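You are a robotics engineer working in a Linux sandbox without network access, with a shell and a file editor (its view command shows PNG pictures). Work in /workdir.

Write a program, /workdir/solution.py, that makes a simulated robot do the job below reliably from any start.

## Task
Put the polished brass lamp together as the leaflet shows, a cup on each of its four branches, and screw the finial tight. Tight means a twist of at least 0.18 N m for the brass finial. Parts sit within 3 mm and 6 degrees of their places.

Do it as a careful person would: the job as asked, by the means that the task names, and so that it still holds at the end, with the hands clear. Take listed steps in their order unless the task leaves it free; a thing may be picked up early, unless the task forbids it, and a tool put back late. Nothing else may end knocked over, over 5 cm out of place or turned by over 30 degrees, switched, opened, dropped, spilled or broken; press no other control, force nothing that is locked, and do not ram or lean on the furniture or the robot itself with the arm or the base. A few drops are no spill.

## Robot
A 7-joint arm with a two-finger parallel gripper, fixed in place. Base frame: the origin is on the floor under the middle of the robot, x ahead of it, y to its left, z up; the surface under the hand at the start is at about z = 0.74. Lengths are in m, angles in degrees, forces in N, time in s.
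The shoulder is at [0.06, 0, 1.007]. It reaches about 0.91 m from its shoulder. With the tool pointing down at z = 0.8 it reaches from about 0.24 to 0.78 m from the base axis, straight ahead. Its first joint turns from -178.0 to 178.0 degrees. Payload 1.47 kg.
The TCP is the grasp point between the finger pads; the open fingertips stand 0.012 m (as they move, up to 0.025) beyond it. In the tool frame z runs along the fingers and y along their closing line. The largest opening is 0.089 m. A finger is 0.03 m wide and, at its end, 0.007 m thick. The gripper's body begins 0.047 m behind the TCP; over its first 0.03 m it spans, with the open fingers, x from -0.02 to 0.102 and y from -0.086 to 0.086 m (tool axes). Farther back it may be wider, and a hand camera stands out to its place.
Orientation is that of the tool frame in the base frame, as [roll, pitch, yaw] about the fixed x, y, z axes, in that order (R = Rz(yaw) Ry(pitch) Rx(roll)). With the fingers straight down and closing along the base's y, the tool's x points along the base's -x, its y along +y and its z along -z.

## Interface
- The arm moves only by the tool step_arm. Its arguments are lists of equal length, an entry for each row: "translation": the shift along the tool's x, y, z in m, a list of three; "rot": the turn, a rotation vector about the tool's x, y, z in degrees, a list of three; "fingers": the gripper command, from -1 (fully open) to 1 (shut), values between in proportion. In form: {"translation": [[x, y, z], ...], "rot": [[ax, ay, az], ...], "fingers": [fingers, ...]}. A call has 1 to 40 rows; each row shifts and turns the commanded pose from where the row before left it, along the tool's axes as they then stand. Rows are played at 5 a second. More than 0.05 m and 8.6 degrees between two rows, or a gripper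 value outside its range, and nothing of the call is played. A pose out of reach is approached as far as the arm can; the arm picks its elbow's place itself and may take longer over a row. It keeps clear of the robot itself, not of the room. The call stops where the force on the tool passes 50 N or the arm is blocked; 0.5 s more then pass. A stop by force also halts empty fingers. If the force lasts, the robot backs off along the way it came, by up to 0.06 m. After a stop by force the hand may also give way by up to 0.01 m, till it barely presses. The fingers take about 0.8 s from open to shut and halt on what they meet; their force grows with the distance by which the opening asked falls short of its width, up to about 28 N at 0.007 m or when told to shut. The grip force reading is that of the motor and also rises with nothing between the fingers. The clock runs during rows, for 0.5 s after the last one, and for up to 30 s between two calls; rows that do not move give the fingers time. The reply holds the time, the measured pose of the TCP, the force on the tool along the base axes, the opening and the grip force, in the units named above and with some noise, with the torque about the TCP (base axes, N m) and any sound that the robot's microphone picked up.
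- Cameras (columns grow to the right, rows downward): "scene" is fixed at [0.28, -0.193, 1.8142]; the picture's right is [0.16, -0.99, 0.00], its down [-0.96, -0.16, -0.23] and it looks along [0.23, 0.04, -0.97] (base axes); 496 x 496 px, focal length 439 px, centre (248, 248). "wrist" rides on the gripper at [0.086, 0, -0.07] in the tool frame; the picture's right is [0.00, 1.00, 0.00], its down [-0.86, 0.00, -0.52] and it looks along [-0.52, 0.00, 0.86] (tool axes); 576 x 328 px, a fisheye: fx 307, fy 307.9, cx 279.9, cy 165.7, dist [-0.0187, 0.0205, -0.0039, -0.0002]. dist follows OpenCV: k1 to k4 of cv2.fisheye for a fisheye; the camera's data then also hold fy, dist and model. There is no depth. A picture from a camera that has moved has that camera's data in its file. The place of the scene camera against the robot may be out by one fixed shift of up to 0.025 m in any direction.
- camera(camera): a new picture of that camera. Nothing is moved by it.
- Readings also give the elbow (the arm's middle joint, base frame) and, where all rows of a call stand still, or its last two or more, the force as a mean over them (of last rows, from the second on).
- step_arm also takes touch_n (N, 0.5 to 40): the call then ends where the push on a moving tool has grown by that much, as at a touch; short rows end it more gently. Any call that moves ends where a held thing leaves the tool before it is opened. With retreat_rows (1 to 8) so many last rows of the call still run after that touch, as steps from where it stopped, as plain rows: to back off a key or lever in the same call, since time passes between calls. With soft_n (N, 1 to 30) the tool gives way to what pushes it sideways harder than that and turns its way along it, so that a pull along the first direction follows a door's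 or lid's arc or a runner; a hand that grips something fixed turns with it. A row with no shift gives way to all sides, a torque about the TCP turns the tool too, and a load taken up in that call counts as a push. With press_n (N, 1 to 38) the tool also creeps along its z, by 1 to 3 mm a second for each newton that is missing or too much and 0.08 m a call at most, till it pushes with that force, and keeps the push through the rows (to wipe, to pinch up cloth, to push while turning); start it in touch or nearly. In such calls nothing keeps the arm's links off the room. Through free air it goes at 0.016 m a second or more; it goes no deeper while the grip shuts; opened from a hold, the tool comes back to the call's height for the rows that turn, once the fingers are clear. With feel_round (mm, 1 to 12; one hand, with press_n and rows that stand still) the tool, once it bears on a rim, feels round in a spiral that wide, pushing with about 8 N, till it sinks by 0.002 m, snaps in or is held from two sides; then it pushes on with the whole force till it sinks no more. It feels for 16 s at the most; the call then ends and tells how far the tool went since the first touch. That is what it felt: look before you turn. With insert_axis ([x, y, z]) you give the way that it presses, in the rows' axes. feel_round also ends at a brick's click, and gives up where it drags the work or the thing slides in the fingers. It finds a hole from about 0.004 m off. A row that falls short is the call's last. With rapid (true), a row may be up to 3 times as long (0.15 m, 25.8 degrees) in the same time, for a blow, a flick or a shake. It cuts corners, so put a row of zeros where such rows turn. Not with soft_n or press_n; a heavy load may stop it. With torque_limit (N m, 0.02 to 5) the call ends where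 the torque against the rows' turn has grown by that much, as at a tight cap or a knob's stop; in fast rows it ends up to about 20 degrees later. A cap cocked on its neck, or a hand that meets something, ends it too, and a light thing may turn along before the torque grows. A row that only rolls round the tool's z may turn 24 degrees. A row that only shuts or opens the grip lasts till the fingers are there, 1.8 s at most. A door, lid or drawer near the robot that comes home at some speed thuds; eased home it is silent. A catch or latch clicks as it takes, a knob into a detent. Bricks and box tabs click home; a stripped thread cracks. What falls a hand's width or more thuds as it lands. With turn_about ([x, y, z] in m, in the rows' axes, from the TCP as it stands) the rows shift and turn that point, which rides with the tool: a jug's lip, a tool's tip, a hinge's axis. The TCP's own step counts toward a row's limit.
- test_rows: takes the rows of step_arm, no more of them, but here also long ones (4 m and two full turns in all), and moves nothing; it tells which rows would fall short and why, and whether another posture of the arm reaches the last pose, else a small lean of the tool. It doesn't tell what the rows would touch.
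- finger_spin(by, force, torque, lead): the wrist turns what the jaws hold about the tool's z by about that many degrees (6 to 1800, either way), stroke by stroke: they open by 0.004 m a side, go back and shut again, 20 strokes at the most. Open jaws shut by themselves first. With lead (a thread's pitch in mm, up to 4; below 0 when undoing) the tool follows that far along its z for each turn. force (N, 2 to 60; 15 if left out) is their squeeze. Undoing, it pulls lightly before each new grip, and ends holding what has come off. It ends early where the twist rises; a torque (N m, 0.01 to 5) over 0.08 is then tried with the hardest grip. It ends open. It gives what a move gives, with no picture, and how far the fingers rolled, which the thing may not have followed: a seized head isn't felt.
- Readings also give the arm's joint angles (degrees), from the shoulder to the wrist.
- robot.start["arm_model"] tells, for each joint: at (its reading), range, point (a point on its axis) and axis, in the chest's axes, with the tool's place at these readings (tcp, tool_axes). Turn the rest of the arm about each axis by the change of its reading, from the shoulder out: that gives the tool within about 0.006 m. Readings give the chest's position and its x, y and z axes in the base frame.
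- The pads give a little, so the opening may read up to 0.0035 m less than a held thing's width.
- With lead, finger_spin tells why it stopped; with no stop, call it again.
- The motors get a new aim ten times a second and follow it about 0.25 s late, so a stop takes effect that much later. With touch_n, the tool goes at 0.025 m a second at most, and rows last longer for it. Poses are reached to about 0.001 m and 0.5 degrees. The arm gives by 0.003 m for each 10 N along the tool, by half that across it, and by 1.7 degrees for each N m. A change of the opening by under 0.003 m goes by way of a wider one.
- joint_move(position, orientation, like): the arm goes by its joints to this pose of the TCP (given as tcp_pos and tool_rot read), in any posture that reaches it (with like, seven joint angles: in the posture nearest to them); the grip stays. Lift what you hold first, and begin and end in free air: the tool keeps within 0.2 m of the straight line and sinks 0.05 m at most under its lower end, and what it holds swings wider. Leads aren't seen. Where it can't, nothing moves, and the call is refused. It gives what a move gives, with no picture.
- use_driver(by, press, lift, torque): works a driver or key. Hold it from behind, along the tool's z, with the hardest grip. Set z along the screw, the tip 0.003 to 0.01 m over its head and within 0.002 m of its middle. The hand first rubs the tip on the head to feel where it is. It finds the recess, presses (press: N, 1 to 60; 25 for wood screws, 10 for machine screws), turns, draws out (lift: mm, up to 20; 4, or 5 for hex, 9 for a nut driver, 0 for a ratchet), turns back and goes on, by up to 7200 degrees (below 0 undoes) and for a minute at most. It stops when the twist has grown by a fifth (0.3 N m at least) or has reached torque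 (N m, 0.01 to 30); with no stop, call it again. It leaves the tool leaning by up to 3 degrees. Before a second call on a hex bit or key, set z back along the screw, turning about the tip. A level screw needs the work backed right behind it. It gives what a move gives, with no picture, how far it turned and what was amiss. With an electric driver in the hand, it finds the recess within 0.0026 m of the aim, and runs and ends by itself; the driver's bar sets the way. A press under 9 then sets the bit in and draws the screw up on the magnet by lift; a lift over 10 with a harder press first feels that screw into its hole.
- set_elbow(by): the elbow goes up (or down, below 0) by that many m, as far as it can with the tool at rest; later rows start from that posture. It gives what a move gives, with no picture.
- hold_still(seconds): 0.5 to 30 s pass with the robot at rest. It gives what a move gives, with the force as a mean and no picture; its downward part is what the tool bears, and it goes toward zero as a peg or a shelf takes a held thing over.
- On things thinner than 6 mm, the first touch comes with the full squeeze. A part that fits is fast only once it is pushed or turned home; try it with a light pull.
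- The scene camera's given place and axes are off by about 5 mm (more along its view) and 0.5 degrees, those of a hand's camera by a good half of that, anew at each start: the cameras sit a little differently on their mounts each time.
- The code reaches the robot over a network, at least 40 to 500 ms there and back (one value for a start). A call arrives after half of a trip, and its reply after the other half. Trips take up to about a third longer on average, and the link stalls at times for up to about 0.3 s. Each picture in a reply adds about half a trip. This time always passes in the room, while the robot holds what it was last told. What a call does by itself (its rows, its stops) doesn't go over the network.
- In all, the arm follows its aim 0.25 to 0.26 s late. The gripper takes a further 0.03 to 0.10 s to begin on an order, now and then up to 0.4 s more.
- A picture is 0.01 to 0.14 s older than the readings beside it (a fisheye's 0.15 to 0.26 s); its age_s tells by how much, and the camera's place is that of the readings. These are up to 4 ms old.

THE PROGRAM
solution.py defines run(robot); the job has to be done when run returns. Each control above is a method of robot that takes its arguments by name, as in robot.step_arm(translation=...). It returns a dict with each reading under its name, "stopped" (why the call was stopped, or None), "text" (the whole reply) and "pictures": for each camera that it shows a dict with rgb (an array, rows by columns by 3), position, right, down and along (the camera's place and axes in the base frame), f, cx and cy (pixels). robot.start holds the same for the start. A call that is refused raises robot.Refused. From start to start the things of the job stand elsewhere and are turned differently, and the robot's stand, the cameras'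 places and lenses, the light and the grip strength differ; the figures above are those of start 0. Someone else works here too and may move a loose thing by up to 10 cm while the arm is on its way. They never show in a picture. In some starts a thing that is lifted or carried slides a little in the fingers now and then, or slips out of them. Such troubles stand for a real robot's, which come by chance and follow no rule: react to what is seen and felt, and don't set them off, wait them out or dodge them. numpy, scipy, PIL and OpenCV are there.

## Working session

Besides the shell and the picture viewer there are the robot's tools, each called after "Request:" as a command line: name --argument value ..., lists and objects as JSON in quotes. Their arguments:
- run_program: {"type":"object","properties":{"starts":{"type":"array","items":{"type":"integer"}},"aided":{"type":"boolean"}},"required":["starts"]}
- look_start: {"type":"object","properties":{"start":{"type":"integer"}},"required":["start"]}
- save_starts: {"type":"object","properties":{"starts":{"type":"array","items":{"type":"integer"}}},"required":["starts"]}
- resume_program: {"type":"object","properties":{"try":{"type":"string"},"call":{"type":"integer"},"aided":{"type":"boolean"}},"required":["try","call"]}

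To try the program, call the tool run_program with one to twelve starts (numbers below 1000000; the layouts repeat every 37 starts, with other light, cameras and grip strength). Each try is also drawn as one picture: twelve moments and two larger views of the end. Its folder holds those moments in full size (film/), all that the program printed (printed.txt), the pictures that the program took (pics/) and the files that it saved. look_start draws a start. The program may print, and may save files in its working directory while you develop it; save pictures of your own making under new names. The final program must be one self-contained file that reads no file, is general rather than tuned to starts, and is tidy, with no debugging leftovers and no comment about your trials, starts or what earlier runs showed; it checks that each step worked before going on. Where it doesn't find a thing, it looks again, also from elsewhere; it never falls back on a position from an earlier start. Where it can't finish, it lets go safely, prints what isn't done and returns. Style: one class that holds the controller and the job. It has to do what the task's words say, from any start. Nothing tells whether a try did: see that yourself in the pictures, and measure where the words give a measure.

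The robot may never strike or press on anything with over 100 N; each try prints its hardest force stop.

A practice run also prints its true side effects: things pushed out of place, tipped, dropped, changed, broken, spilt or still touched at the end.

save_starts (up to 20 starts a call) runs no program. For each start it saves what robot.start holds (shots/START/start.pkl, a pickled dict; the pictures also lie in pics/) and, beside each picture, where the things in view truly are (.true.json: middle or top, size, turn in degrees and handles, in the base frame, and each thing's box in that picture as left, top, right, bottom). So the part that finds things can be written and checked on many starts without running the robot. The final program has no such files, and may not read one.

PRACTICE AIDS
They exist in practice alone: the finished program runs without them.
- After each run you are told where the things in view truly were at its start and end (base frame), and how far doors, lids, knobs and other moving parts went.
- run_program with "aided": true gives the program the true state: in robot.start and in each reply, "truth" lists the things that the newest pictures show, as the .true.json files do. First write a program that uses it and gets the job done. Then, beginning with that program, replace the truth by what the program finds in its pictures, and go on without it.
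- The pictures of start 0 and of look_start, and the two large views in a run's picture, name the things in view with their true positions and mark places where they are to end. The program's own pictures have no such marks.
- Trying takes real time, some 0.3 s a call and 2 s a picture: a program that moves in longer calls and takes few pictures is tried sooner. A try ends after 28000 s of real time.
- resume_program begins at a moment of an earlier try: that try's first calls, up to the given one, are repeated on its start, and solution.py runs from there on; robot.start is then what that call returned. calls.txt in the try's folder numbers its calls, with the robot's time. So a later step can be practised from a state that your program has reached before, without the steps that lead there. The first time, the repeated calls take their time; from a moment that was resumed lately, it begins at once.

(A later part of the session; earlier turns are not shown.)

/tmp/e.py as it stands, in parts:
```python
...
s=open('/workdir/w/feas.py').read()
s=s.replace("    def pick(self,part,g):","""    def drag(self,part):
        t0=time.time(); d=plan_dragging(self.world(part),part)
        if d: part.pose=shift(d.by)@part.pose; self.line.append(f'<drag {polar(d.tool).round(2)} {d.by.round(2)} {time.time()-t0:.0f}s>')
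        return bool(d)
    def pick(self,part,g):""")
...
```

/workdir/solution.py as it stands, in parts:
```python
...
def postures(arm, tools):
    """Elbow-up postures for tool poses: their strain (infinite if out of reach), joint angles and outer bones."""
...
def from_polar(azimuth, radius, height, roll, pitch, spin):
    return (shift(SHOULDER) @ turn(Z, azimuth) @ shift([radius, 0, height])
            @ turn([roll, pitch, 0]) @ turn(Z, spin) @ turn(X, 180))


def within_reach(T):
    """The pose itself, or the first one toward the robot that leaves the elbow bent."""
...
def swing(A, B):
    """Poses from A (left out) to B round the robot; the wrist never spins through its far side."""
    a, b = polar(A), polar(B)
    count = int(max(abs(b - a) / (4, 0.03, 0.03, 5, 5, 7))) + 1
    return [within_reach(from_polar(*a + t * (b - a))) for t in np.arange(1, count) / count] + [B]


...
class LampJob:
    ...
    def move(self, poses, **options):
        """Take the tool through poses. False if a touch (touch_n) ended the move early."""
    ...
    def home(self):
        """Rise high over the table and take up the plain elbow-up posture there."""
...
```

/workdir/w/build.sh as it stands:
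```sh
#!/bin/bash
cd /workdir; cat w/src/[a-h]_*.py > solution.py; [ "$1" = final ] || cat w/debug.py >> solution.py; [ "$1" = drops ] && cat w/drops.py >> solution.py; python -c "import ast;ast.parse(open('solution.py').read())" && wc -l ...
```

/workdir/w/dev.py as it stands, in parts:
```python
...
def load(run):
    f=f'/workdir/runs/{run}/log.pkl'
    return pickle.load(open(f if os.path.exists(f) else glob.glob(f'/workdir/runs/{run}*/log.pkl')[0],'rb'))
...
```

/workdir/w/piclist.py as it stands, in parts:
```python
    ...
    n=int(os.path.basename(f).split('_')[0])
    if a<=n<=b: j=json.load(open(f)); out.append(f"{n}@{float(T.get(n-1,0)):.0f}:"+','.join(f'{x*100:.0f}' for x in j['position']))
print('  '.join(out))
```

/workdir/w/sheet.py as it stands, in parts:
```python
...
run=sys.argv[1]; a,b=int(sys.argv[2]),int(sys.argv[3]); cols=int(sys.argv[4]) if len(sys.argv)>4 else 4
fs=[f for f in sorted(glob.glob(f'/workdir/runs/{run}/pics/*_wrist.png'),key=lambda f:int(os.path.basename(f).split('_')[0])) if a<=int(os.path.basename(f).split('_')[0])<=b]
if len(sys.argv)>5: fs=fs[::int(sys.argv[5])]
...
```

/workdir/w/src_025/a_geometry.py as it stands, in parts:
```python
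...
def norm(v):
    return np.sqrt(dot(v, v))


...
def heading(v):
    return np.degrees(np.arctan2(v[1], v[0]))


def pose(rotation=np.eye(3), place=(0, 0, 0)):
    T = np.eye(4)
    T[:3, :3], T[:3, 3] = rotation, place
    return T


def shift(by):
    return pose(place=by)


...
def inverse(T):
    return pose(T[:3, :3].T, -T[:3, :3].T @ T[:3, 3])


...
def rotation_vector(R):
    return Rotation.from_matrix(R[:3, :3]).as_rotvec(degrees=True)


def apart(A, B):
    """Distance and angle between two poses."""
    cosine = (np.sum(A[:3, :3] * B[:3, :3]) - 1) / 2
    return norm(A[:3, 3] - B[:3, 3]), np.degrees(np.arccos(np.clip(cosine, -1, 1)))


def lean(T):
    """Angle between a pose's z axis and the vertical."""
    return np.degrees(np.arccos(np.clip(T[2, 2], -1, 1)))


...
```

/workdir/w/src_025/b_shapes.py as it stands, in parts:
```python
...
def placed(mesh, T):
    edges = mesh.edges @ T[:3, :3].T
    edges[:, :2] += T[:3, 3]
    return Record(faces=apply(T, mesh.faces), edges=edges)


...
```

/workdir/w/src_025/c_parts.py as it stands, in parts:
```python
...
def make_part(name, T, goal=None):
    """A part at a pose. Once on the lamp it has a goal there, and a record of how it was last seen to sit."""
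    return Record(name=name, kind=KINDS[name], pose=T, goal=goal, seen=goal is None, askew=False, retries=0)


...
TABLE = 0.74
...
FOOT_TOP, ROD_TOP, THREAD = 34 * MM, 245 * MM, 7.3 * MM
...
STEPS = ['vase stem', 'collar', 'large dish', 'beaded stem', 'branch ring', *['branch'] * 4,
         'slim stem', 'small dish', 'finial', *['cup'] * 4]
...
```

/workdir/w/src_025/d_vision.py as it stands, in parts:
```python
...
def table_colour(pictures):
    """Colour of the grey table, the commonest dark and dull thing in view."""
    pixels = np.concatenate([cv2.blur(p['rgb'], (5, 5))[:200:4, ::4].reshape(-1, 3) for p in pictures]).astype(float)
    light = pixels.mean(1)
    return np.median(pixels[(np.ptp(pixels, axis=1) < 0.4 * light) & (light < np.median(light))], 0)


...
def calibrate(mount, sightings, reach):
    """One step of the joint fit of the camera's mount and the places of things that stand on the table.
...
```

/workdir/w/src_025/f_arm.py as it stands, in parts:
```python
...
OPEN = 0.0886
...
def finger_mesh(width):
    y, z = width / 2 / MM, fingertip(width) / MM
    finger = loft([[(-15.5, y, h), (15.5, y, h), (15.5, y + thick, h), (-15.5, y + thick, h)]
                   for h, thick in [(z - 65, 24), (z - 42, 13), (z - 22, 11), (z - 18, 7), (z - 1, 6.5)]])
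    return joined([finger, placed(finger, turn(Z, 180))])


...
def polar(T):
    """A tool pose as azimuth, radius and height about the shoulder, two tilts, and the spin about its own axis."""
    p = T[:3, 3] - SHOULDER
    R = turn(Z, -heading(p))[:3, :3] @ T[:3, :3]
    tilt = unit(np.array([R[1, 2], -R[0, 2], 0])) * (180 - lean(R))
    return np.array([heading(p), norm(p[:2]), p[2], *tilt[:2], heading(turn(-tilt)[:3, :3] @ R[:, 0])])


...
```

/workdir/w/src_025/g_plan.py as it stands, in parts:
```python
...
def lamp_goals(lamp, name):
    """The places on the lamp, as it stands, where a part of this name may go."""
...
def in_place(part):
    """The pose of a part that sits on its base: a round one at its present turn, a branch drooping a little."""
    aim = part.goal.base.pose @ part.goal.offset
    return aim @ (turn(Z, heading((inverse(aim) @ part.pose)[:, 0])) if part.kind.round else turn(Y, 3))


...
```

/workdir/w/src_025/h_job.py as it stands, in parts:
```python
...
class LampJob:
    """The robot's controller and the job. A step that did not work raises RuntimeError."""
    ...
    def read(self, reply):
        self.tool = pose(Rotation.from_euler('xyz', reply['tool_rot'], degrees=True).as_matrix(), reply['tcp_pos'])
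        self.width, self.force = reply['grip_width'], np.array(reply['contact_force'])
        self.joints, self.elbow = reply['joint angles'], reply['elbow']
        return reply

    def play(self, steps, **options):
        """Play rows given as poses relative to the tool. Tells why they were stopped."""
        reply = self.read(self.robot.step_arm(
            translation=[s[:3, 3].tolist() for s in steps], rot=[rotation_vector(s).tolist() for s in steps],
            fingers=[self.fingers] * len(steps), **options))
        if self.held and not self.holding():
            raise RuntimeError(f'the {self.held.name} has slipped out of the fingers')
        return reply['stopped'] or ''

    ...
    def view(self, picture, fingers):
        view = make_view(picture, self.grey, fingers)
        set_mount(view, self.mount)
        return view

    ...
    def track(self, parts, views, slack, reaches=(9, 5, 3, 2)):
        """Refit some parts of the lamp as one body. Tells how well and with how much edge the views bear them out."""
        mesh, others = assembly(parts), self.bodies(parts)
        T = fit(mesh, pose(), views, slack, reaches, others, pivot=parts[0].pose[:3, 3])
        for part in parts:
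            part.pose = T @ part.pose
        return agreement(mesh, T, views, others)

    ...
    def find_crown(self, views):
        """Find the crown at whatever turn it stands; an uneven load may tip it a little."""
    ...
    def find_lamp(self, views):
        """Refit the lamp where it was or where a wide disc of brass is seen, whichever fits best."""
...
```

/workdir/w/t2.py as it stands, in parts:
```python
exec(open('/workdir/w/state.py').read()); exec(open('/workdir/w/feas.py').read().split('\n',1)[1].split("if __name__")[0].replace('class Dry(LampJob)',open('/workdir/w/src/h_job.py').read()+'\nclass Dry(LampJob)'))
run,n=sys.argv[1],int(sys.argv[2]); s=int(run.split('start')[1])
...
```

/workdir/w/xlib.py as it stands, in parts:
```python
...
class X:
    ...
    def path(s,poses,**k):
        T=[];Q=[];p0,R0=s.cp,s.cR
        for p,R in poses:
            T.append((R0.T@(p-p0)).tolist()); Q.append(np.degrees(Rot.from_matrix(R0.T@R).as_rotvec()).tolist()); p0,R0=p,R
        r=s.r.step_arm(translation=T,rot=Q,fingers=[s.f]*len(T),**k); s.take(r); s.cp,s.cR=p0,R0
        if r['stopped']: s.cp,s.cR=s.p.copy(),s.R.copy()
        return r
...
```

View /workdir/w/m1.png

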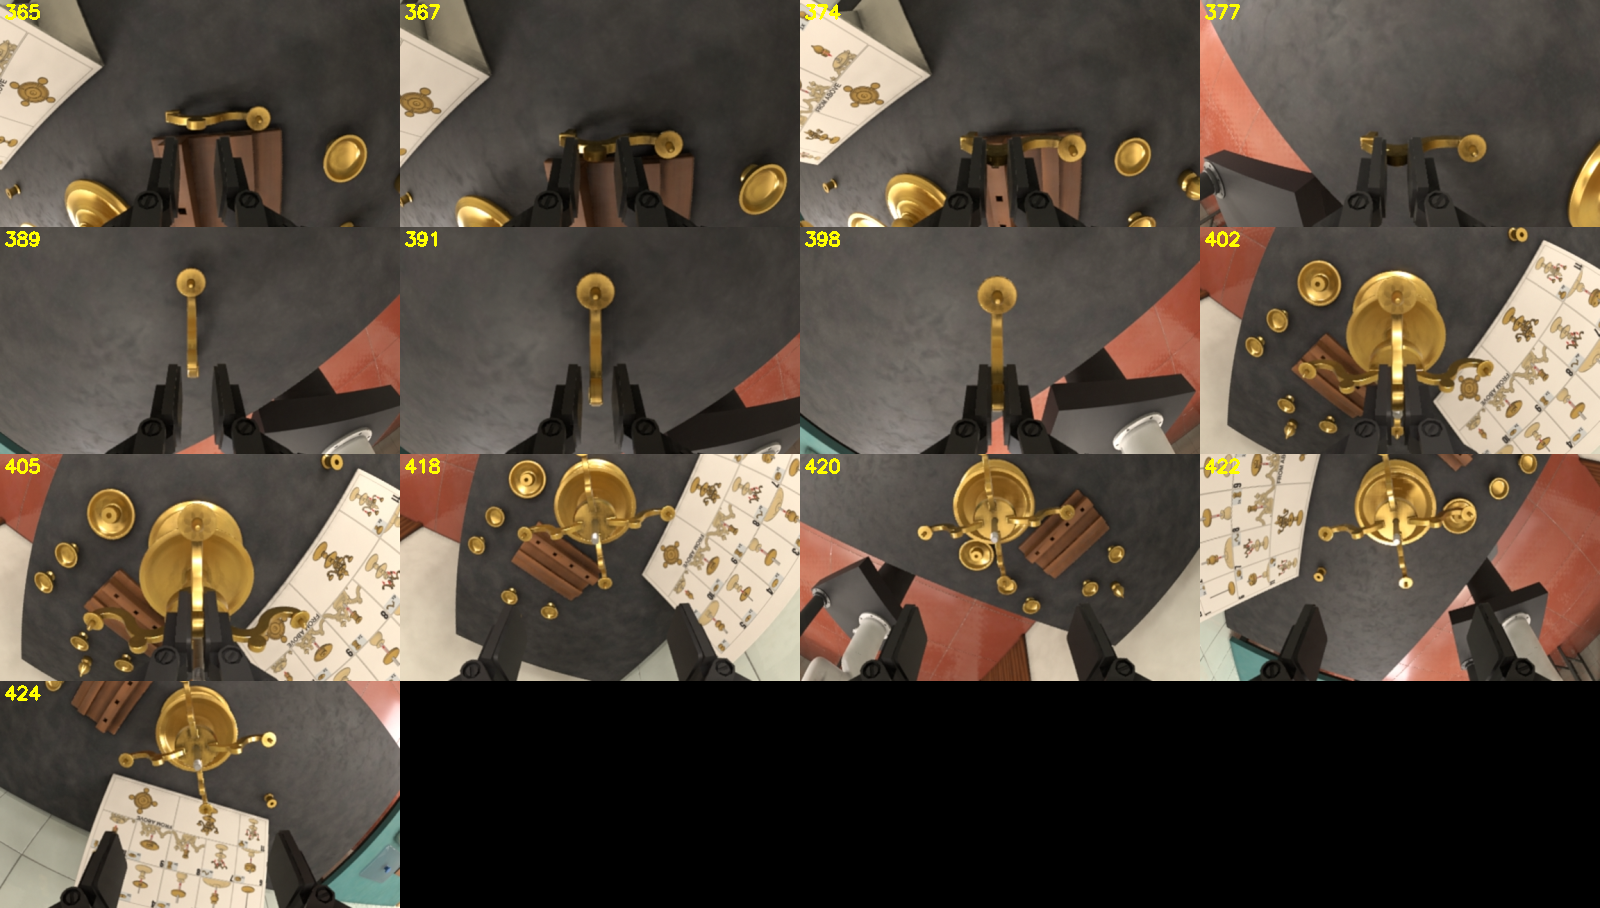

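View /workdir/w/m0.png

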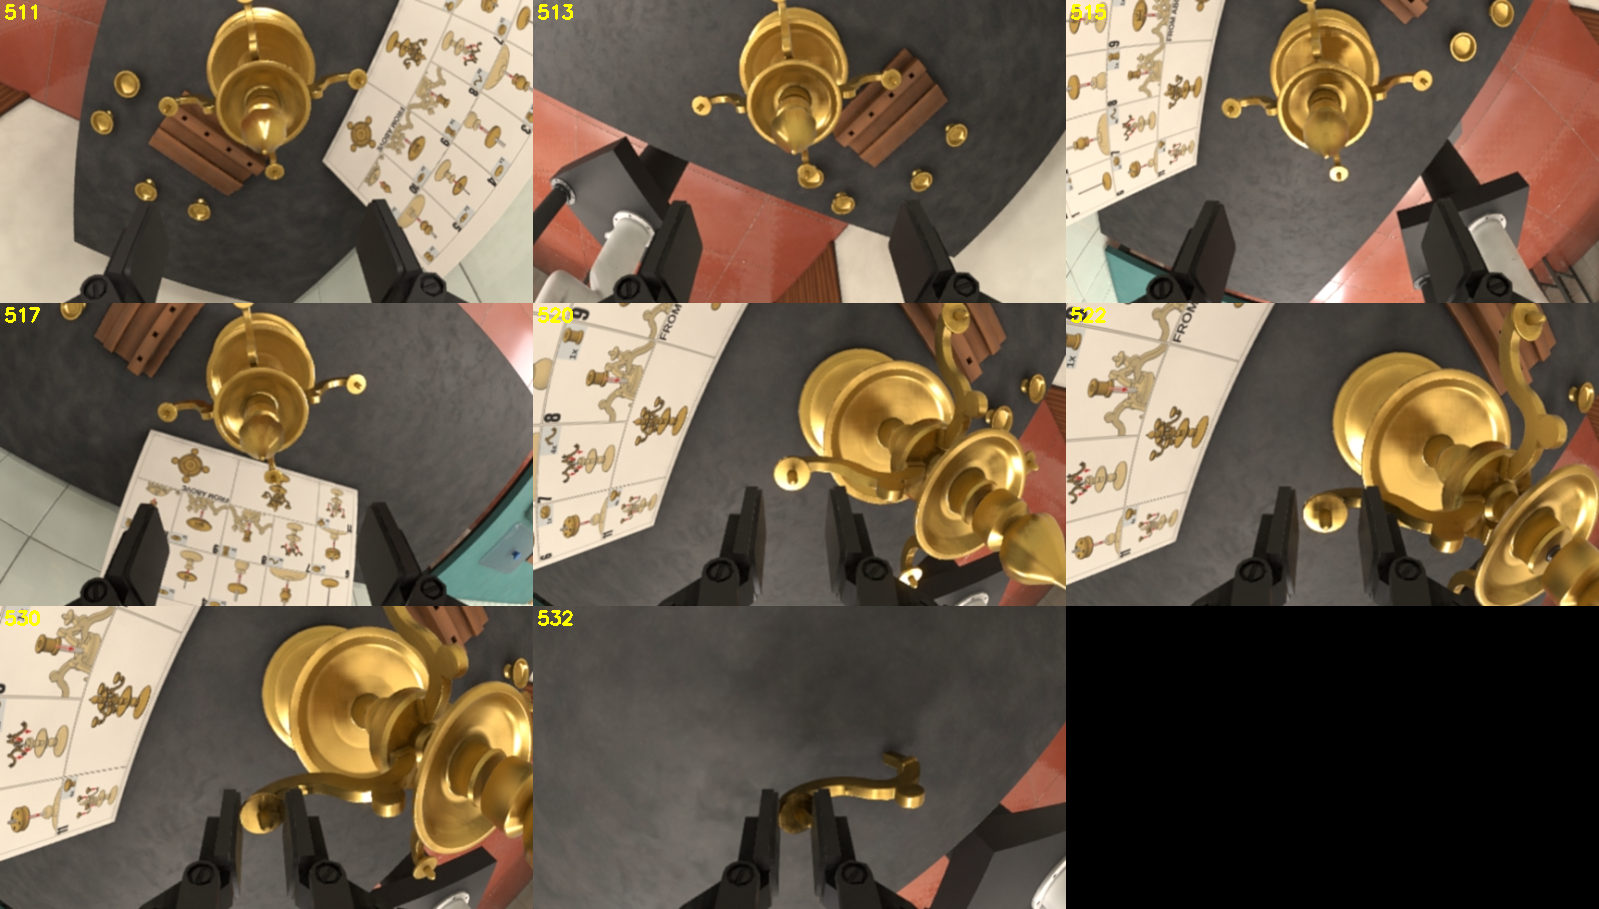

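```bash
cd /workdir; cat > w/offline.py <<'E'
import sys,glob,json,os,pickle
exec(''.join(open(f).read() for f in sorted(glob.glob(os.environ.get('SRC','/workdir/w/src')+'/[a-h]_*.py'))))
np.set_printoptions(precision=3,suppress=True,linewidth=200)
CAM=pose(np.transpose([[0,1,0],[-0.8572,0,-0.515],[-0.515,0,0.8572]]),[0.086,0,-0.07])
def nums(run): return sorted(int(os.path.basename(f).split('_')[0]) for f in glob.glob(f'/workdir/runs/{run}/pics/*_wrist.png'))
def meta(run,n): return json.load(open(f'/workdir/runs/{run}/pics/{n:03d}_wrist.json'))
def toolof(j): return pose(Rotation.from_matrix(np.transpose([j['right'],j['down'],j['along']])).as_matrix(),j['position'])@inverse(CAM)
def shot(run,n,width=OPEN):
    j=meta(run,n); j['rgb']=cv2.imread(f'/workdir/runs/{run}/pics/{n:03d}_wrist.png')[...,::-1].copy()
    return j,placed(finger_mesh(width),toolof(j))
def rounds(run):
    ns=nums(run); T=[toolof(meta(run,n)) for n in ns]; out=[]; i=0
    while i<len(ns)-3:
        if T[i][2,3]>1.08 and all(norm((T[i]-T[i+k])[:3,3])<0.01 and apart(T[i+k-1],T[i+k])[1]>60 for k in (1,2,3)): out.append(ns[i:i+4]); i+=4
        else: i+=1
    return out
def begin(run):
    job=LampJob(Record(start=pickle.load(open('/workdir/shots/0/start.pkl','rb'))))
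    r=rounds(run); first=[n for n in nums(run) if 0<n<=r[0][-1]]
    shots=[shot(run,n) for n in first]; job.grey=table_colour([s[0] for s in shots[:6]])
    views=[job.view(*s) for s in shots[6:]]; job.lamp=[make_part('foot',shift(Z*TABLE))]
    job.find_lamp(views[:-4]); job.calibrate(views); return job,r
def dress(job,name):
    for step in STEPS[len(job.lamp)-1:STEPS.index(name)+STEPS.count(name)]:
        goal=lamp_goals(job.lamp,step)[0]; p=make_part(step,goal.base.pose@goal.offset,goal); p.seen=True; job.lamp.append(p)
E
cat > w/t9.py <<'E'
exec(open('/workdir/w/offline.py').read())
run='025_start115'; job,r=begin(run); print(r,job.mount,job.lamp[0].pose[:3,3])
for name,ns in (('branch',[418,420,422,424]),('finial',[511,513,515,517])):
    dress(job,name); views=[job.view(*shot(run,n)) for n in ns]
    print(job.track(job.lamp,views,(3,3,.01,.01,.01,.01))); job.find_crown(views)
    for part in job.lamp[1:]:
        if part.name=='branch':
            aim=in_place(part); s=f'{heading(aim[:,0]):.0f}'
            for h in (0,THREAD):
                part.pose=shift(Z*h)@aim; q=job.track([part],views,(.7,.7,3,2,2,3)); s+=f' | q{q[0]:.3f} len{q[1]:.0f} {(part.pose-aim)[:3,3]*1e3} {rotation_vector(inverse(aim)@part.pose)}'
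            part.pose=aim; print(s)
E
python w/t9.py
```

```text
[[50, 52, 55, 57], [281, 283, 285, 287], [318, 320, 322, 324], [355, 357, 359, 361], [418, 420, 422, 424], [511, 513, 515, 517], [575, 577, 579, 581], [598, 600, 602, 604]] [-0.001 -0.    -0.006 -0.001 -0.     0.004  0.002] [0.583 0.258 0.74 ]
(np.float64(0.23513896327149839), np.float64(11174.305436973906))
-10 | q0.453 len1648 [0.611 0.081 1.103] [ 0.018  0.144 -0.151] | q0.445 len1642 [0.676 0.037 1.9  ] [-0.071  0.748 -0.126]
80 | q0.437 len1628 [0.439 0.319 1.016] [-0.252  0.352  0.062] | q0.432 len1656 [0.466 0.317 1.86 ] [-0.362  0.67   0.065]
170 | q0.456 len1650 [-0.223 -0.153  0.52 ] [-0.066 -0.15  -0.013] | q0.458 len1660 [-0.17  -0.117  1.305] [-0.143  0.394  0.01 ]
-100 | q0.434 len1646 [-0.243 -0.329  0.542] [ 0.176  0.021 -0.152] | q0.431 len1654 [-0.182 -0.244  1.353] [ 0.091  0.263 -0.25 ]
(np.float64(0.44654838328411955), np.float64(9317.026977437556))
-10 | q0.418 len1004 [ 0.516 -0.221  2.087] [-0.162  0.408  0.379] | q0.414 len1008 [ 0.361 -0.275  2.929] [0.225 0.906 0.415]
80 | q0.444 len960 [ 0.902 -0.056  2.299] [0.058 0.983 0.481] | q0.438 len960 [ 0.945 -0.177  3.084] [0.108 1.317 0.53 ]
170 | q0.501 len966 [-0.023  0.259  0.668] [ 0.269 -0.131  0.417] | q0.496 len966 [0.059 0.238 1.269] [0.267 0.282 0.411]
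-100 | q0.469 len1006 [-0.291 -0.171  1.615] [0.163 0.433 0.184] | q0.464 len1016 [-0.304 -0.088  2.278] [0.277 0.755 0.246]
```

```bash
cd /workdir; cat > w/piclist.py <<'E'
exec(open('/workdir/w/offline.py').read())
run=sys.argv[1]; a,b=int(sys.argv[2]),int(sys.argv[3]); out=[]
for n in nums(run):
    if a<=n<=b:
        T=toolof(meta(run,n))
        out.append(f"{n}:"+','.join(f'{x*100:.0f}' for x in T[:3,3])+f'/{180-lean(T):.0f}' if T[2,3]<1.065 else '.')
print(' '.join(out))
E
python w/piclist.py 025_start122 400 1300
```

```text
405:44,18,87/0 407:37,-12,102/4 410:38,-12,98/4 . . . . 433:53,-6,83/0 435:53,-5,79/0 442:53,-5,87/0 444:39,-16,105/0 447:39,-16,104/0 459:39,-16,101/0 462:58,2,83/0 464:58,3,78/0 471:58,3,86/0 473:39,-16,104/0 476:39,-16,102/0 487:39,-16,103/0 490:34,-55,83/0 492:34,-55,79/0 499:34,-55,87/0 501:39,-16,105/1 504:39,-16,103/0 . . . . 527:39,-16,103/0 . . . . 551:71,-44,84/28 553:73,-44,78/28 560:73,-44,86/28 562:35,-6,101/29 565:35,-6,97/29 574:33,-5,99/29 577:49,-60,83/10 579:50,-60,78/10 . . . . . . . . . . . . . . . . 628:45,-56,83/10 630:46,-56,78/10 . . . . . . . . . . . . . . . . . . . . 687:51,-57,84/10 689:51,-57,77/10 696:52,-57,85/10 . . . . . . . . . . . . . . . . . . 743:58,-53,84/20 745:58,-54,77/20 752:58,-55,85/20 755:43,-26,100/86 758:43,-26,97/86 767:41,-29,95/85 771:39,-42,83/0 773:39,-42,78/0 780:40,-42,86/0 782:49,-12,101/5 785:48,-12,97/5 794:49,-12,100/5 797:32,-47,83/0 799:32,-47,78/0 807:32,-47,86/0 . . . . . . . . . . . . . . . . . . . . . . . . . . . . . . . . . . . . . . . . . . . . . . . . . . . . . . . . . . . . . . . . . . . . . . . . . . . . . . . . . . . . . . . . . . . . . . . . . . . . . . . . . . . . . . . . . . . . . . . . . . . . . . . . . . . . . . . . . . . . . . . . . . . . . . . . . . . .
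```

```bash
cd /workdir; cat > w/sheet.py <<'E'
import sys,glob,json,os,cv2,numpy as np
run=sys.argv[1]; cols=int(sys.argv[2])
ns=sorted(int(os.path.basename(f).split('_')[0]) for f in glob.glob(f'/workdir/runs/{run}/pics/*_wrist.png'))
want=[]
for a in sys.argv[3:]:
    lo,hi=(a.split('-')*2)[:2]; want+=[n for n in ns if int(lo)<=n<=int(hi)]
W=1600//cols; H=W*328//576
ims=[]
for n in want:
    im=cv2.resize(cv2.imread(f'/workdir/runs/{run}/pics/{n:03d}_wrist.png'),(W,H),interpolation=cv2.INTER_AREA); cv2.putText(im,str(n),(4,18),0,0.6,(0,255,255),2); ims.append(im)
while len(ims)%cols: ims.append(0*ims[0])
cv2.imwrite('/workdir/w/m0.png',np.vstack([np.hstack(ims[i:i+cols]) for i in range(0,len(ims),cols)])); print(len(want))
E
python w/sheet.py 025_start122 4 553 560 577 579 628 630 687 689 696 743 745 752 755 773 780 797 799 807 808-816
```

```text
19
```

View /workdir/w/m0.png

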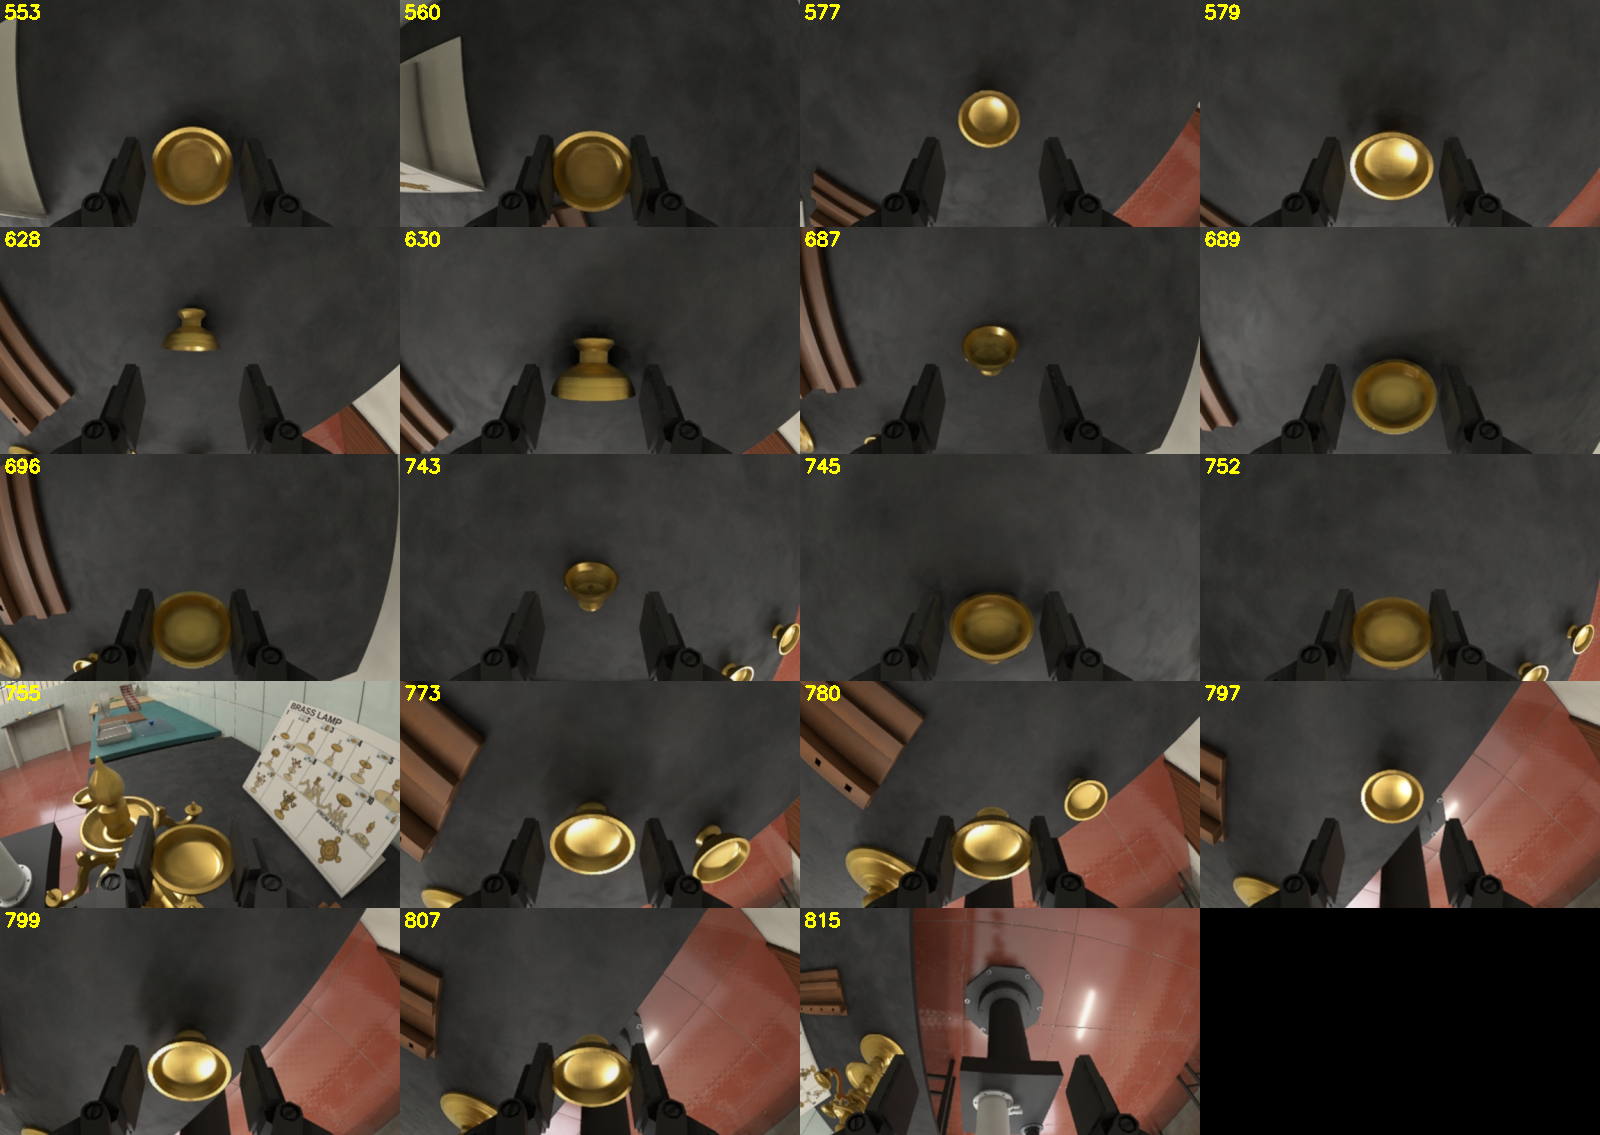

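```bash
cd /workdir; cat > w/callof.py <<'E'
import sys,glob,os
run=sys.argv[1]
ns=sorted(int(os.path.basename(f).split('_')[0]) for f in glob.glob(f'/workdir/runs/{run}/pics/*_wrist.png'))[1:]
L=[l.split() for l in open(f'/workdir/runs/{run}/calls.txt')]
cams=[i for i,l in enumerate(L) if l[3]=='camera']; print(len(ns),len(cams))
for n in map(int,sys.argv[2:]):
    i=cams[ns.index(n)]; print(n,' | '.join(f'{l[0]} {l[1]} {l[3]}' for l in L[i:i+11]))
E
python w/callof.py 025_start122 560 579 630 696 752 780 807; ls runs/025_start122/film; python w/piclist.py 025_start118 200 900;  python w/piclist.py 025_start112 200 560
```

```text
356 356
560 503 1213.4 camera | 504 1222.2 step_arm | 505 1222.9 camera | 506 1224.6 step_arm | 507 1226.4 step_arm | 508 1227.2 camera | 509 1228.9 step_arm | 510 1230.0 step_arm | 511 1231.2 step_arm | 512 1232.9 step_arm | 513 1234.5 step_arm
579 522 1253.7 camera | 523 1255.3 step_arm | 524 1256.5 step_arm | 525 1257.7 step_arm | 526 1258.9 step_arm | 527 1261.0 step_arm | 528 1264.2 step_arm | 529 1265.6 step_arm | 530 1267.0 step_arm | 531 1269.9 step_arm | 532 1271.2 step_arm
630 571 1362.9 camera | 572 1364.3 step_arm | 573 1365.5 step_arm | 574 1366.6 step_arm | 575 1367.8 step_arm | 576 1369.7 step_arm | 577 1372.9 step_arm | 578 1374.3 step_arm | 579 1375.7 step_arm | 580 1379.3 step_arm | 581 1380.7 step_arm
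696 635 1505.3 camera | 636 1509.8 step_arm | 637 1511.3 step_arm | 638 1512.7 step_arm | 639 1515.4 step_arm | 640 1517.4 step_arm | 641 1519.1 joint_move | 642 1522.6 step_arm | 643 1523.4 camera | 644 1526.5 step_arm | 645 1527.3 camera
752 690 1633.4 camera | 691 1642.9 step_arm | 692 1643.7 camera | 693 1645.5 step_arm | 694 1647.3 step_arm | 695 1648.2 camera | 696 1650.0 step_arm | 697 1651.3 step_arm | 698 1652.6 step_arm | 699 1654.3 step_arm | 700 1656.1 step_arm
780 717 1689.3 camera | 718 1695.7 step_arm | 719 1696.4 camera | 720 1698.2 step_arm | 721 1700.0 step_arm | 722 1700.8 camera | 723 1702.8 step_arm | 724 1704.0 step_arm | 725 1705.1 step_arm | 726 1707.7 step_arm | 727 1709.4 step_arm
807 743 1738.4 camera | 744 1742.4 step_arm | 745 1743.8 step_arm | 746 1745.1 step_arm | 747 1747.2 step_arm | 748 1748.3 step_arm | 749 1749.6 joint_move | 750 1752.6 step_arm | 751 1753.3 camera | 752 1755.9 step_arm | 753 1756.8 camera
00_0s.png
01_54s.png
02_119s.png
03_241s.png
04_376s.png
05_582s.png
06_803s.png
07_991s.png
08_1261s.png
09_1730s.png
10_2145s.png
11_2623s.png
213:52,27,93/42 217:40,55,83/0 219:40,55,77/0 . . . . . . . . . . . . . . . . 270:39,55,83/0 272:40,55,77/0 279:39,55,85/0 282:50,30,103/0 285:50,30,101/0 300:52,27,95/42 304:75,24,84/21 306:75,25,78/20 313:75,25,85/20 317:23,40,80/20 328:26,40,83/4 330:26,40,77/3 338:25,40,85/4 340:50,37,100/90 343:50,37,96/90 . . . . 364:68,31,83/0 366:68,31,80/0 373:68,31,87/0 375:49,25,102/4 378:49,26,97/4 . . . . 396:64,13,84/10 399:64,13,81/11 406:64,13,87/10 408:54,29,102/5 411:54,29,98/5 . . . . 433:80,4,84/20 435:81,3,79/20 441:82,3,87/20 444:24,38,82/19 455:24,38,83/0 457:24,38,79/0 465:24,38,87/0 467:46,30,102/4 470:46,30,98/4 . . . . 491:48,54,83/0 493:48,54,79/0 498:48,54,87/0 500:50,30,105/0 503:50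,30,103/0 514:50,30,101/0 518:38,19,83/0 520:38,19,78/0 527:38,18,86/0 529:50,30,104/0 532:50,30,103/0 542:50,30,103/0 545:63,-9,83/0 547:63,-9,79/0 . . . . . . . . . . . . . . . . 598:67,-10,83/0 600:67,-10,77/0 . . . . . . . . . . . . . . . . . . . . . . . . . . 673:67,-16,83/0 675:67,-16,77/0 682:67,-15,85/0 685:50,29,104/85 688:50,29,102/83 . . . . 710:50,30,103/0 . . . . 732:73,7,83/0 734:72,7,78/0 741:72,6,86/0 743:40,31,101/3 746:40,31,97/2 754:40,31,100/2 758:64,-1,83/0 760:64,-1,78/0 767:64,-1,86/1 769:48,19,101/4 772:48,20,97/3 781:48,20,100/3 784:55,-3,83/0 786:54,-3,78/0 793:55,-4,86/0 795:51,40,101/3 798:51,40,97/3 808:51,40,100/4 811:50,8,83/0 813:50,8,78/1 820:50,8,86/0 822:60,28,101/3 825:59,29,97/4 834:60,28,100/4 . . . .
211:48,-8,93/42 214:68,23,83/0 217:68,23,77/0 224:68,23,85/0 226:46,-6,103/0 230:46,-5,101/0 245:47,-2,95/42 249:52,-35,83/4 251:52,-34,77/4 259:52,-34,85/4 262:43,23,80/9 274:45,22,83/4 276:44,22,77/3 284:45,22,85/4 286:51,-0,100/90 289:51,-0,96/90 297:51,-0,100/90 300:51,-0,96/90 308:51,-0,100/90 311:51,-0,96/90 320:40,29,79/4 . . . . . . . . . . . . . . . . 370:40,30,83/4 373:40,30,77/4 380:40,30,85/4 382:52,-2,100/90 385:52,-2,96/90 . . . . 408:63,-29,84/10 411:63,-29,79/10 418:63,-30,87/10 421:41,-7,102/6 424:42,-7,97/6 . . . . 447:60,-8,84/28 450:61,-6,79/28 457:60,-8,87/28 459:47,-10,102/23 462:47,-10,98/23 . . . . 481:37,-18,83/0 483:37,-18,80/0 490:37,-18,87/0 492:44,-1,102/4 495:44,-1,98/4 . . . . 519:26,33,83/0 521:26,33,79/0 528:26,32,87/0 531:46,-5,105/0 534:46,-5,104/0 545:46,-5,101/1 548:30,-10,83/10 551:30,-9,78/10 558:30,-10,86/10 560:45,-5,104/10
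```

```bash
cd /workdir; for d in runs/01[4-9]_* runs/02[0-5]_*; do s=$(grep -o "the [a-z ]* has slipped" $d/printed.txt | sed 's/the //; s/ has slipped//' | tr '\n' ','); f=$(grep -c "FORCED\|forced\|DROP" $d/printed.txt); echo "$(basename $d) f$f $s"; done | column -c 200; cat w/slides.py | head -30; grep -n "print" w/drops.py
```

```text
exec(open('/workdir/w/dev.py').read())
NAMES={'lamp foot':'foot','vase stem':'vase stem','brass collar':'collar','large oil dish':'large dish','beaded stem':'beaded stem','branch ring':'branch ring','lamp branch':'branch','slim stem':'slim stem','small oil dish':'small dish','oil cup':'cup','brass finial':'finial'}
out=[]; tot=0
for dirn in sorted(glob.glob('runs/01[789]*')):
    d=pickle.load(open(dirn+'/log.pkl','rb')); prev=None
    for e in d['log']:
        fh=[m for m in e['marks'] if m[0]=='find_in_hand']
        if not fh or not e['truth']: prev=None; continue
        nm,T=fh[0][1][-1]; k=KINDS[nm]; c=apply(T,k.middle)
        ts=[t for t in e['truth'] if NAMES.get(t['name'])==nm and norm(t['centre']-c)<0.03]
        if not ts: continue
        t=min(ts,key=lambda t:norm(t['centre']-c)); I=inverse(e['tool']); tc=apply(I,t['centre'])*1e3; mc=apply(I,c)*1e3
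        err=mc-tc; el=lean(T)-t['tilt']; tot+=1
        real=tc-prev[0] if prev else np.zeros(3); mine=mc-prev[1] if prev else np.zeros(3)
        if norm(real)>2.4 or norm(err)>3.2 or abs(el)>4: print(dirn[5:],e['n'],nm,f"w{e['width']*1e3:.0f}",'real',real.round(1),'mine',mine.round(1),'err',err.round(1),f'lean {lean(T):.0f}/{t["tilt"]}','' if prev else 'first')
        prev=(tc,mc)
print(tot)
22:            print('DROP', self.held.name, (self.tool[:3, 3] * 1e3).round()); self.due = Nonebash: column: command not found
```

```bash
cd /workdir; for d in runs/01[0-9]_* runs/02[0-5]_*; do s=$(grep -o "the [a-z ]* has slipped\|^DROP [a-z]*" $d/printed.txt | sed 's/the //; s/ has slipped//' | tr '\n' ','); echo -n "$(basename $d | sed 's/_start/:/') [$s]  "; done
```

```text
010:19 []  011:10 []  011:13 []  011:2 []  011:26 []  012:19 []  013:19 []  013:56 []  013:93 []  014:19 []  015:19 []  015:29 []  016:19 []  017:19 []  017:29 []  017:31 []  017:5 []  018:10 []  018:2 []  018:20 []  018:27 []  018:3 [finial,cup,]  018:31 []  019:1 [cup,]  019:10 []  019:13 []  019:2 []  019:3 [finial,cup,]  019:33 [large dish,cup,]  020:37 []  020:41 []  020:43 []  020:44 [branch,cup,cup,]  020:45 []  020:46 []  020:47 []  020:48 [collar,cup,cup,]  020:49 [slim stem,branch ring,]  020:51 []  020:54 []  020:60 []  021:52 [DROP branch,branch,DROP branch,branch,DROP cup,cup,]  021:53 [DROP branch,branch,DROP vase,vase stem,]  021:55 [DROP cup,cup,DROP cup,cup,DROP cup,cup,DROP cup,cup,]  021:58 [DROP collar,collar,DROP branch,branch ring,DROP branch,branch,DROP branch,branch,]  021:59 [DROP vase,vase stem,DROP slim,slim stem,vase stem,]  021:61 [DROP small,small dish,DROP cup,cup,DROP cup,cup,DROP large,large dish,DROP cup,cup,DROP cup,cup,beaded stem,]  021:62 [DROP small,small dish,DROP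 collar,collar,DROP beaded,beaded stem,DROP branch,branch ring,]  021:63 [DROP collar,collar,DROP beaded,beaded stem,DROP branch,branch,]  021:65 [DROP collar,collar,DROP branch,branch,DROP branch,branch,DROP branch,branch,DROP branch,branch,finial,]  021:67 [DROP vase,vase stem,collar,DROP collar,collar,DROP large,large dish,DROP branch,branch,DROP branch,branch,DROP branch,branch,]  022:100 []  022:101 []  022:102 []  022:103 [collar,beaded stem,]  022:104 []  022:105 []  022:106 []  022:107 []  022:108 []  022:109 []  022:110 []  022:111 []  023:108 []  024:103 []  025:112 []  025:113 []  025:114 []  025:115 [branch,]  025:116 []  025:117 []  025:118 [branch ring,finial,finial,]  025:119 []  025:120 [small dish,]  025:121 []  025:122 [cup,cup,cup,cup,]  025:123 []  
```

```bash
cd /workdir; python w/sheet.py 025_start112 3 284-311 382 385; python w/callof.py 025_start112 286 297 308 382; python - <<'E'
exec(open('/workdir/w/offline.py').read())
run='025_start118'
for n in nums(run):
    if 600<=n<=673: print(n,polar(toolof(meta(run,n))).round(2))
E
```

```text
9
172 172
286 248 423.6 camera | 249 425.9 step_arm | 250 427.3 step_arm | 251 427.7 camera | 252 429.9 step_arm | 253 430.7 step_arm | 254 431.5 step_arm | 255 432.7 step_arm | 256 449.9 step_arm | 257 451.5 step_arm | 258 451.9 camera
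297 258 451.9 camera | 259 454.2 step_arm | 260 455.6 step_arm | 261 456.0 camera | 262 457.1 step_arm | 263 458.0 step_arm | 264 458.8 step_arm | 265 460.0 step_arm | 266 477.2 step_arm | 267 478.9 step_arm | 268 479.3 camera
308 268 479.3 camera | 269 481.5 step_arm | 270 482.9 step_arm | 271 483.3 camera | 272 484.3 step_arm | 273 485.1 step_arm | 274 485.9 step_arm | 275 487.2 step_arm | 276 504.4 step_arm | 277 506.1 step_arm | 278 513.6 step_arm
382 338 616.3 camera | 339 618.6 step_arm | 340 619.9 step_arm | 341 620.3 camera | 342 622.4 step_arm | 343 623.2 step_arm | 344 624.0 step_arm | 345 625.4 step_arm | 346 626.6 step_arm | 347 627.9 step_arm | 348 629.0 step_arm
600 [ -9.07   0.62  -0.24   0.     0.   -33.63]
614 [-50.88   0.46   0.08   0.     0.     0.18]
616 [-27.09   0.46   0.08   0.23   0.49  -0.12]
618 [-3.34  0.46  0.08  0.    0.   -0.19]
620 [20.11  0.46  0.08  0.   -0.    0.23]
622 [44.13  0.46  0.08  0.07 -0.04 -0.22]
624 [67.48  0.46  0.08 -0.   -0.    0.23]
626 [91.31  0.46  0.08  0.    0.   -0.05]
628 [114.96   0.46   0.08  -0.    -0.     0.03]
633 [106.2    0.46   0.08  -0.22   0.11  -0.19]
635 [82.16  0.46  0.08 -0.    0.    0.2 ]
637 [58.06  0.46  0.08  0.3  -0.14 -0.21]
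639 [34.25  0.46  0.08 -0.31  0.13  0.31]
641 [10.17  0.46  0.08  0.1   0.02 -0.25]
643 [-13.81   0.46   0.08   0.    -0.     0.1 ]
646 [-37.71   0.46   0.08   0.18   0.2   -0.27]
648 [-37.98   0.52   0.07   0.18 -37.85  -0.  ]
650 [-13.76   0.52   0.07   0.2  -37.81  -0.25]
652 [ 10.27   0.52   0.07   0.18 -37.83   0.17]
654 [ 34.25   0.52   0.07   0.14 -38.11  -0.23]
656 [ 58.2    0.52   0.07   0.13 -38.07   0.35]
658 [ 82.12   0.52   0.07  -0.12 -38.13  -0.27]
660 [106.15   0.52   0.07   0.37 -38.01   0.18]
663 [ 34.34   0.53   0.1    0.36  -0.28 135.07]
665 [34.35  0.53  0.1  -0.    0.   44.78]
667 [ 34.13   0.53   0.1    0.22   0.19 -44.85]
669 [  34.12    0.53    0.1    -0.02   -0.29 -134.82]
673 [-14.4    0.63  -0.17   0.05   0.05 -42.24]
```

View /workdir/w/m0.png

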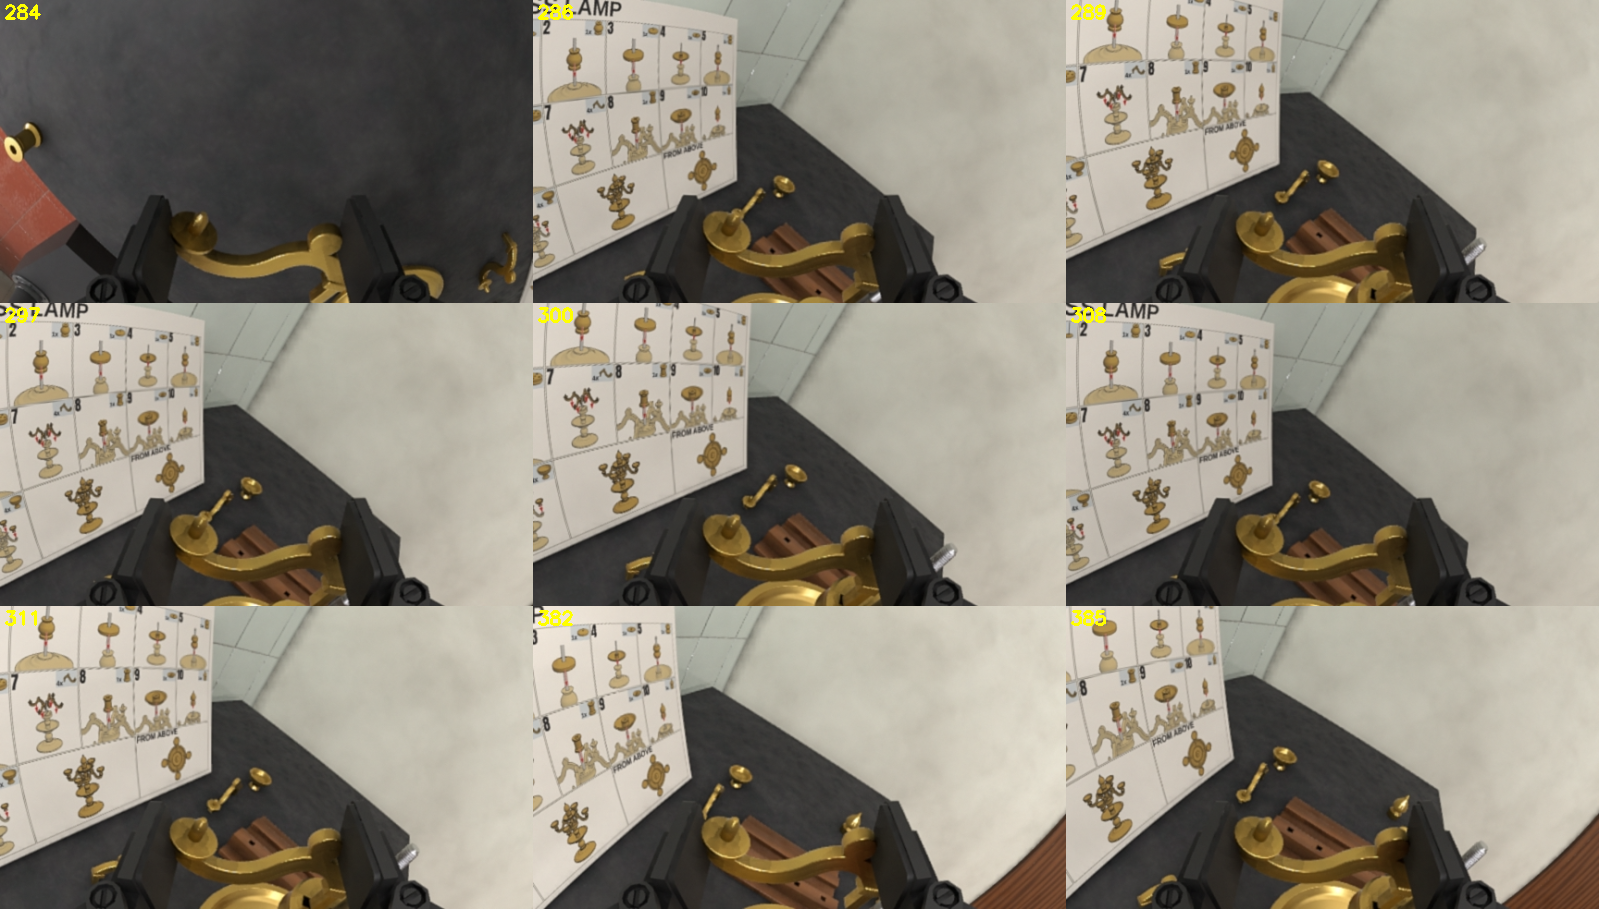

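```bash
cd /workdir; w/build.sh final; cat >> solution.py <<'E'


def run(robot):
    job = LampJob(robot)
    job.home()
    for middle, span in ((34, 85), (34, 95)):
        job.move(swing(job.tool, from_polar(-9, 0.46, 0.123, 0, 0, 0))); job.home()
        az = np.linspace(max(middle - span, -95), min(middle + span, 115), span // 12 + 1)
        try:
            for T in [from_polar(a, 0.46, 0.083, 0, 0, 0) for a in az] + [from_polar(a, 0.52, 0.07, 0, -38, 0) for a in az[::-1]]:
                job.move(swing(job.tool, within_reach(T)))
                print(polar(job.tool).round(2)[:2], np.round(job.joints), np.round(job.elbow, 2), round(postures(job.arm, [job.tool])[2][0, 0, 2] - job.elbow[2], 3))
        except RuntimeError as e:
            print(e, np.round(job.joints), job.elbow, job.force)
    raise ValueError('motion test only')
E
```

```text
1740 solution.py
```

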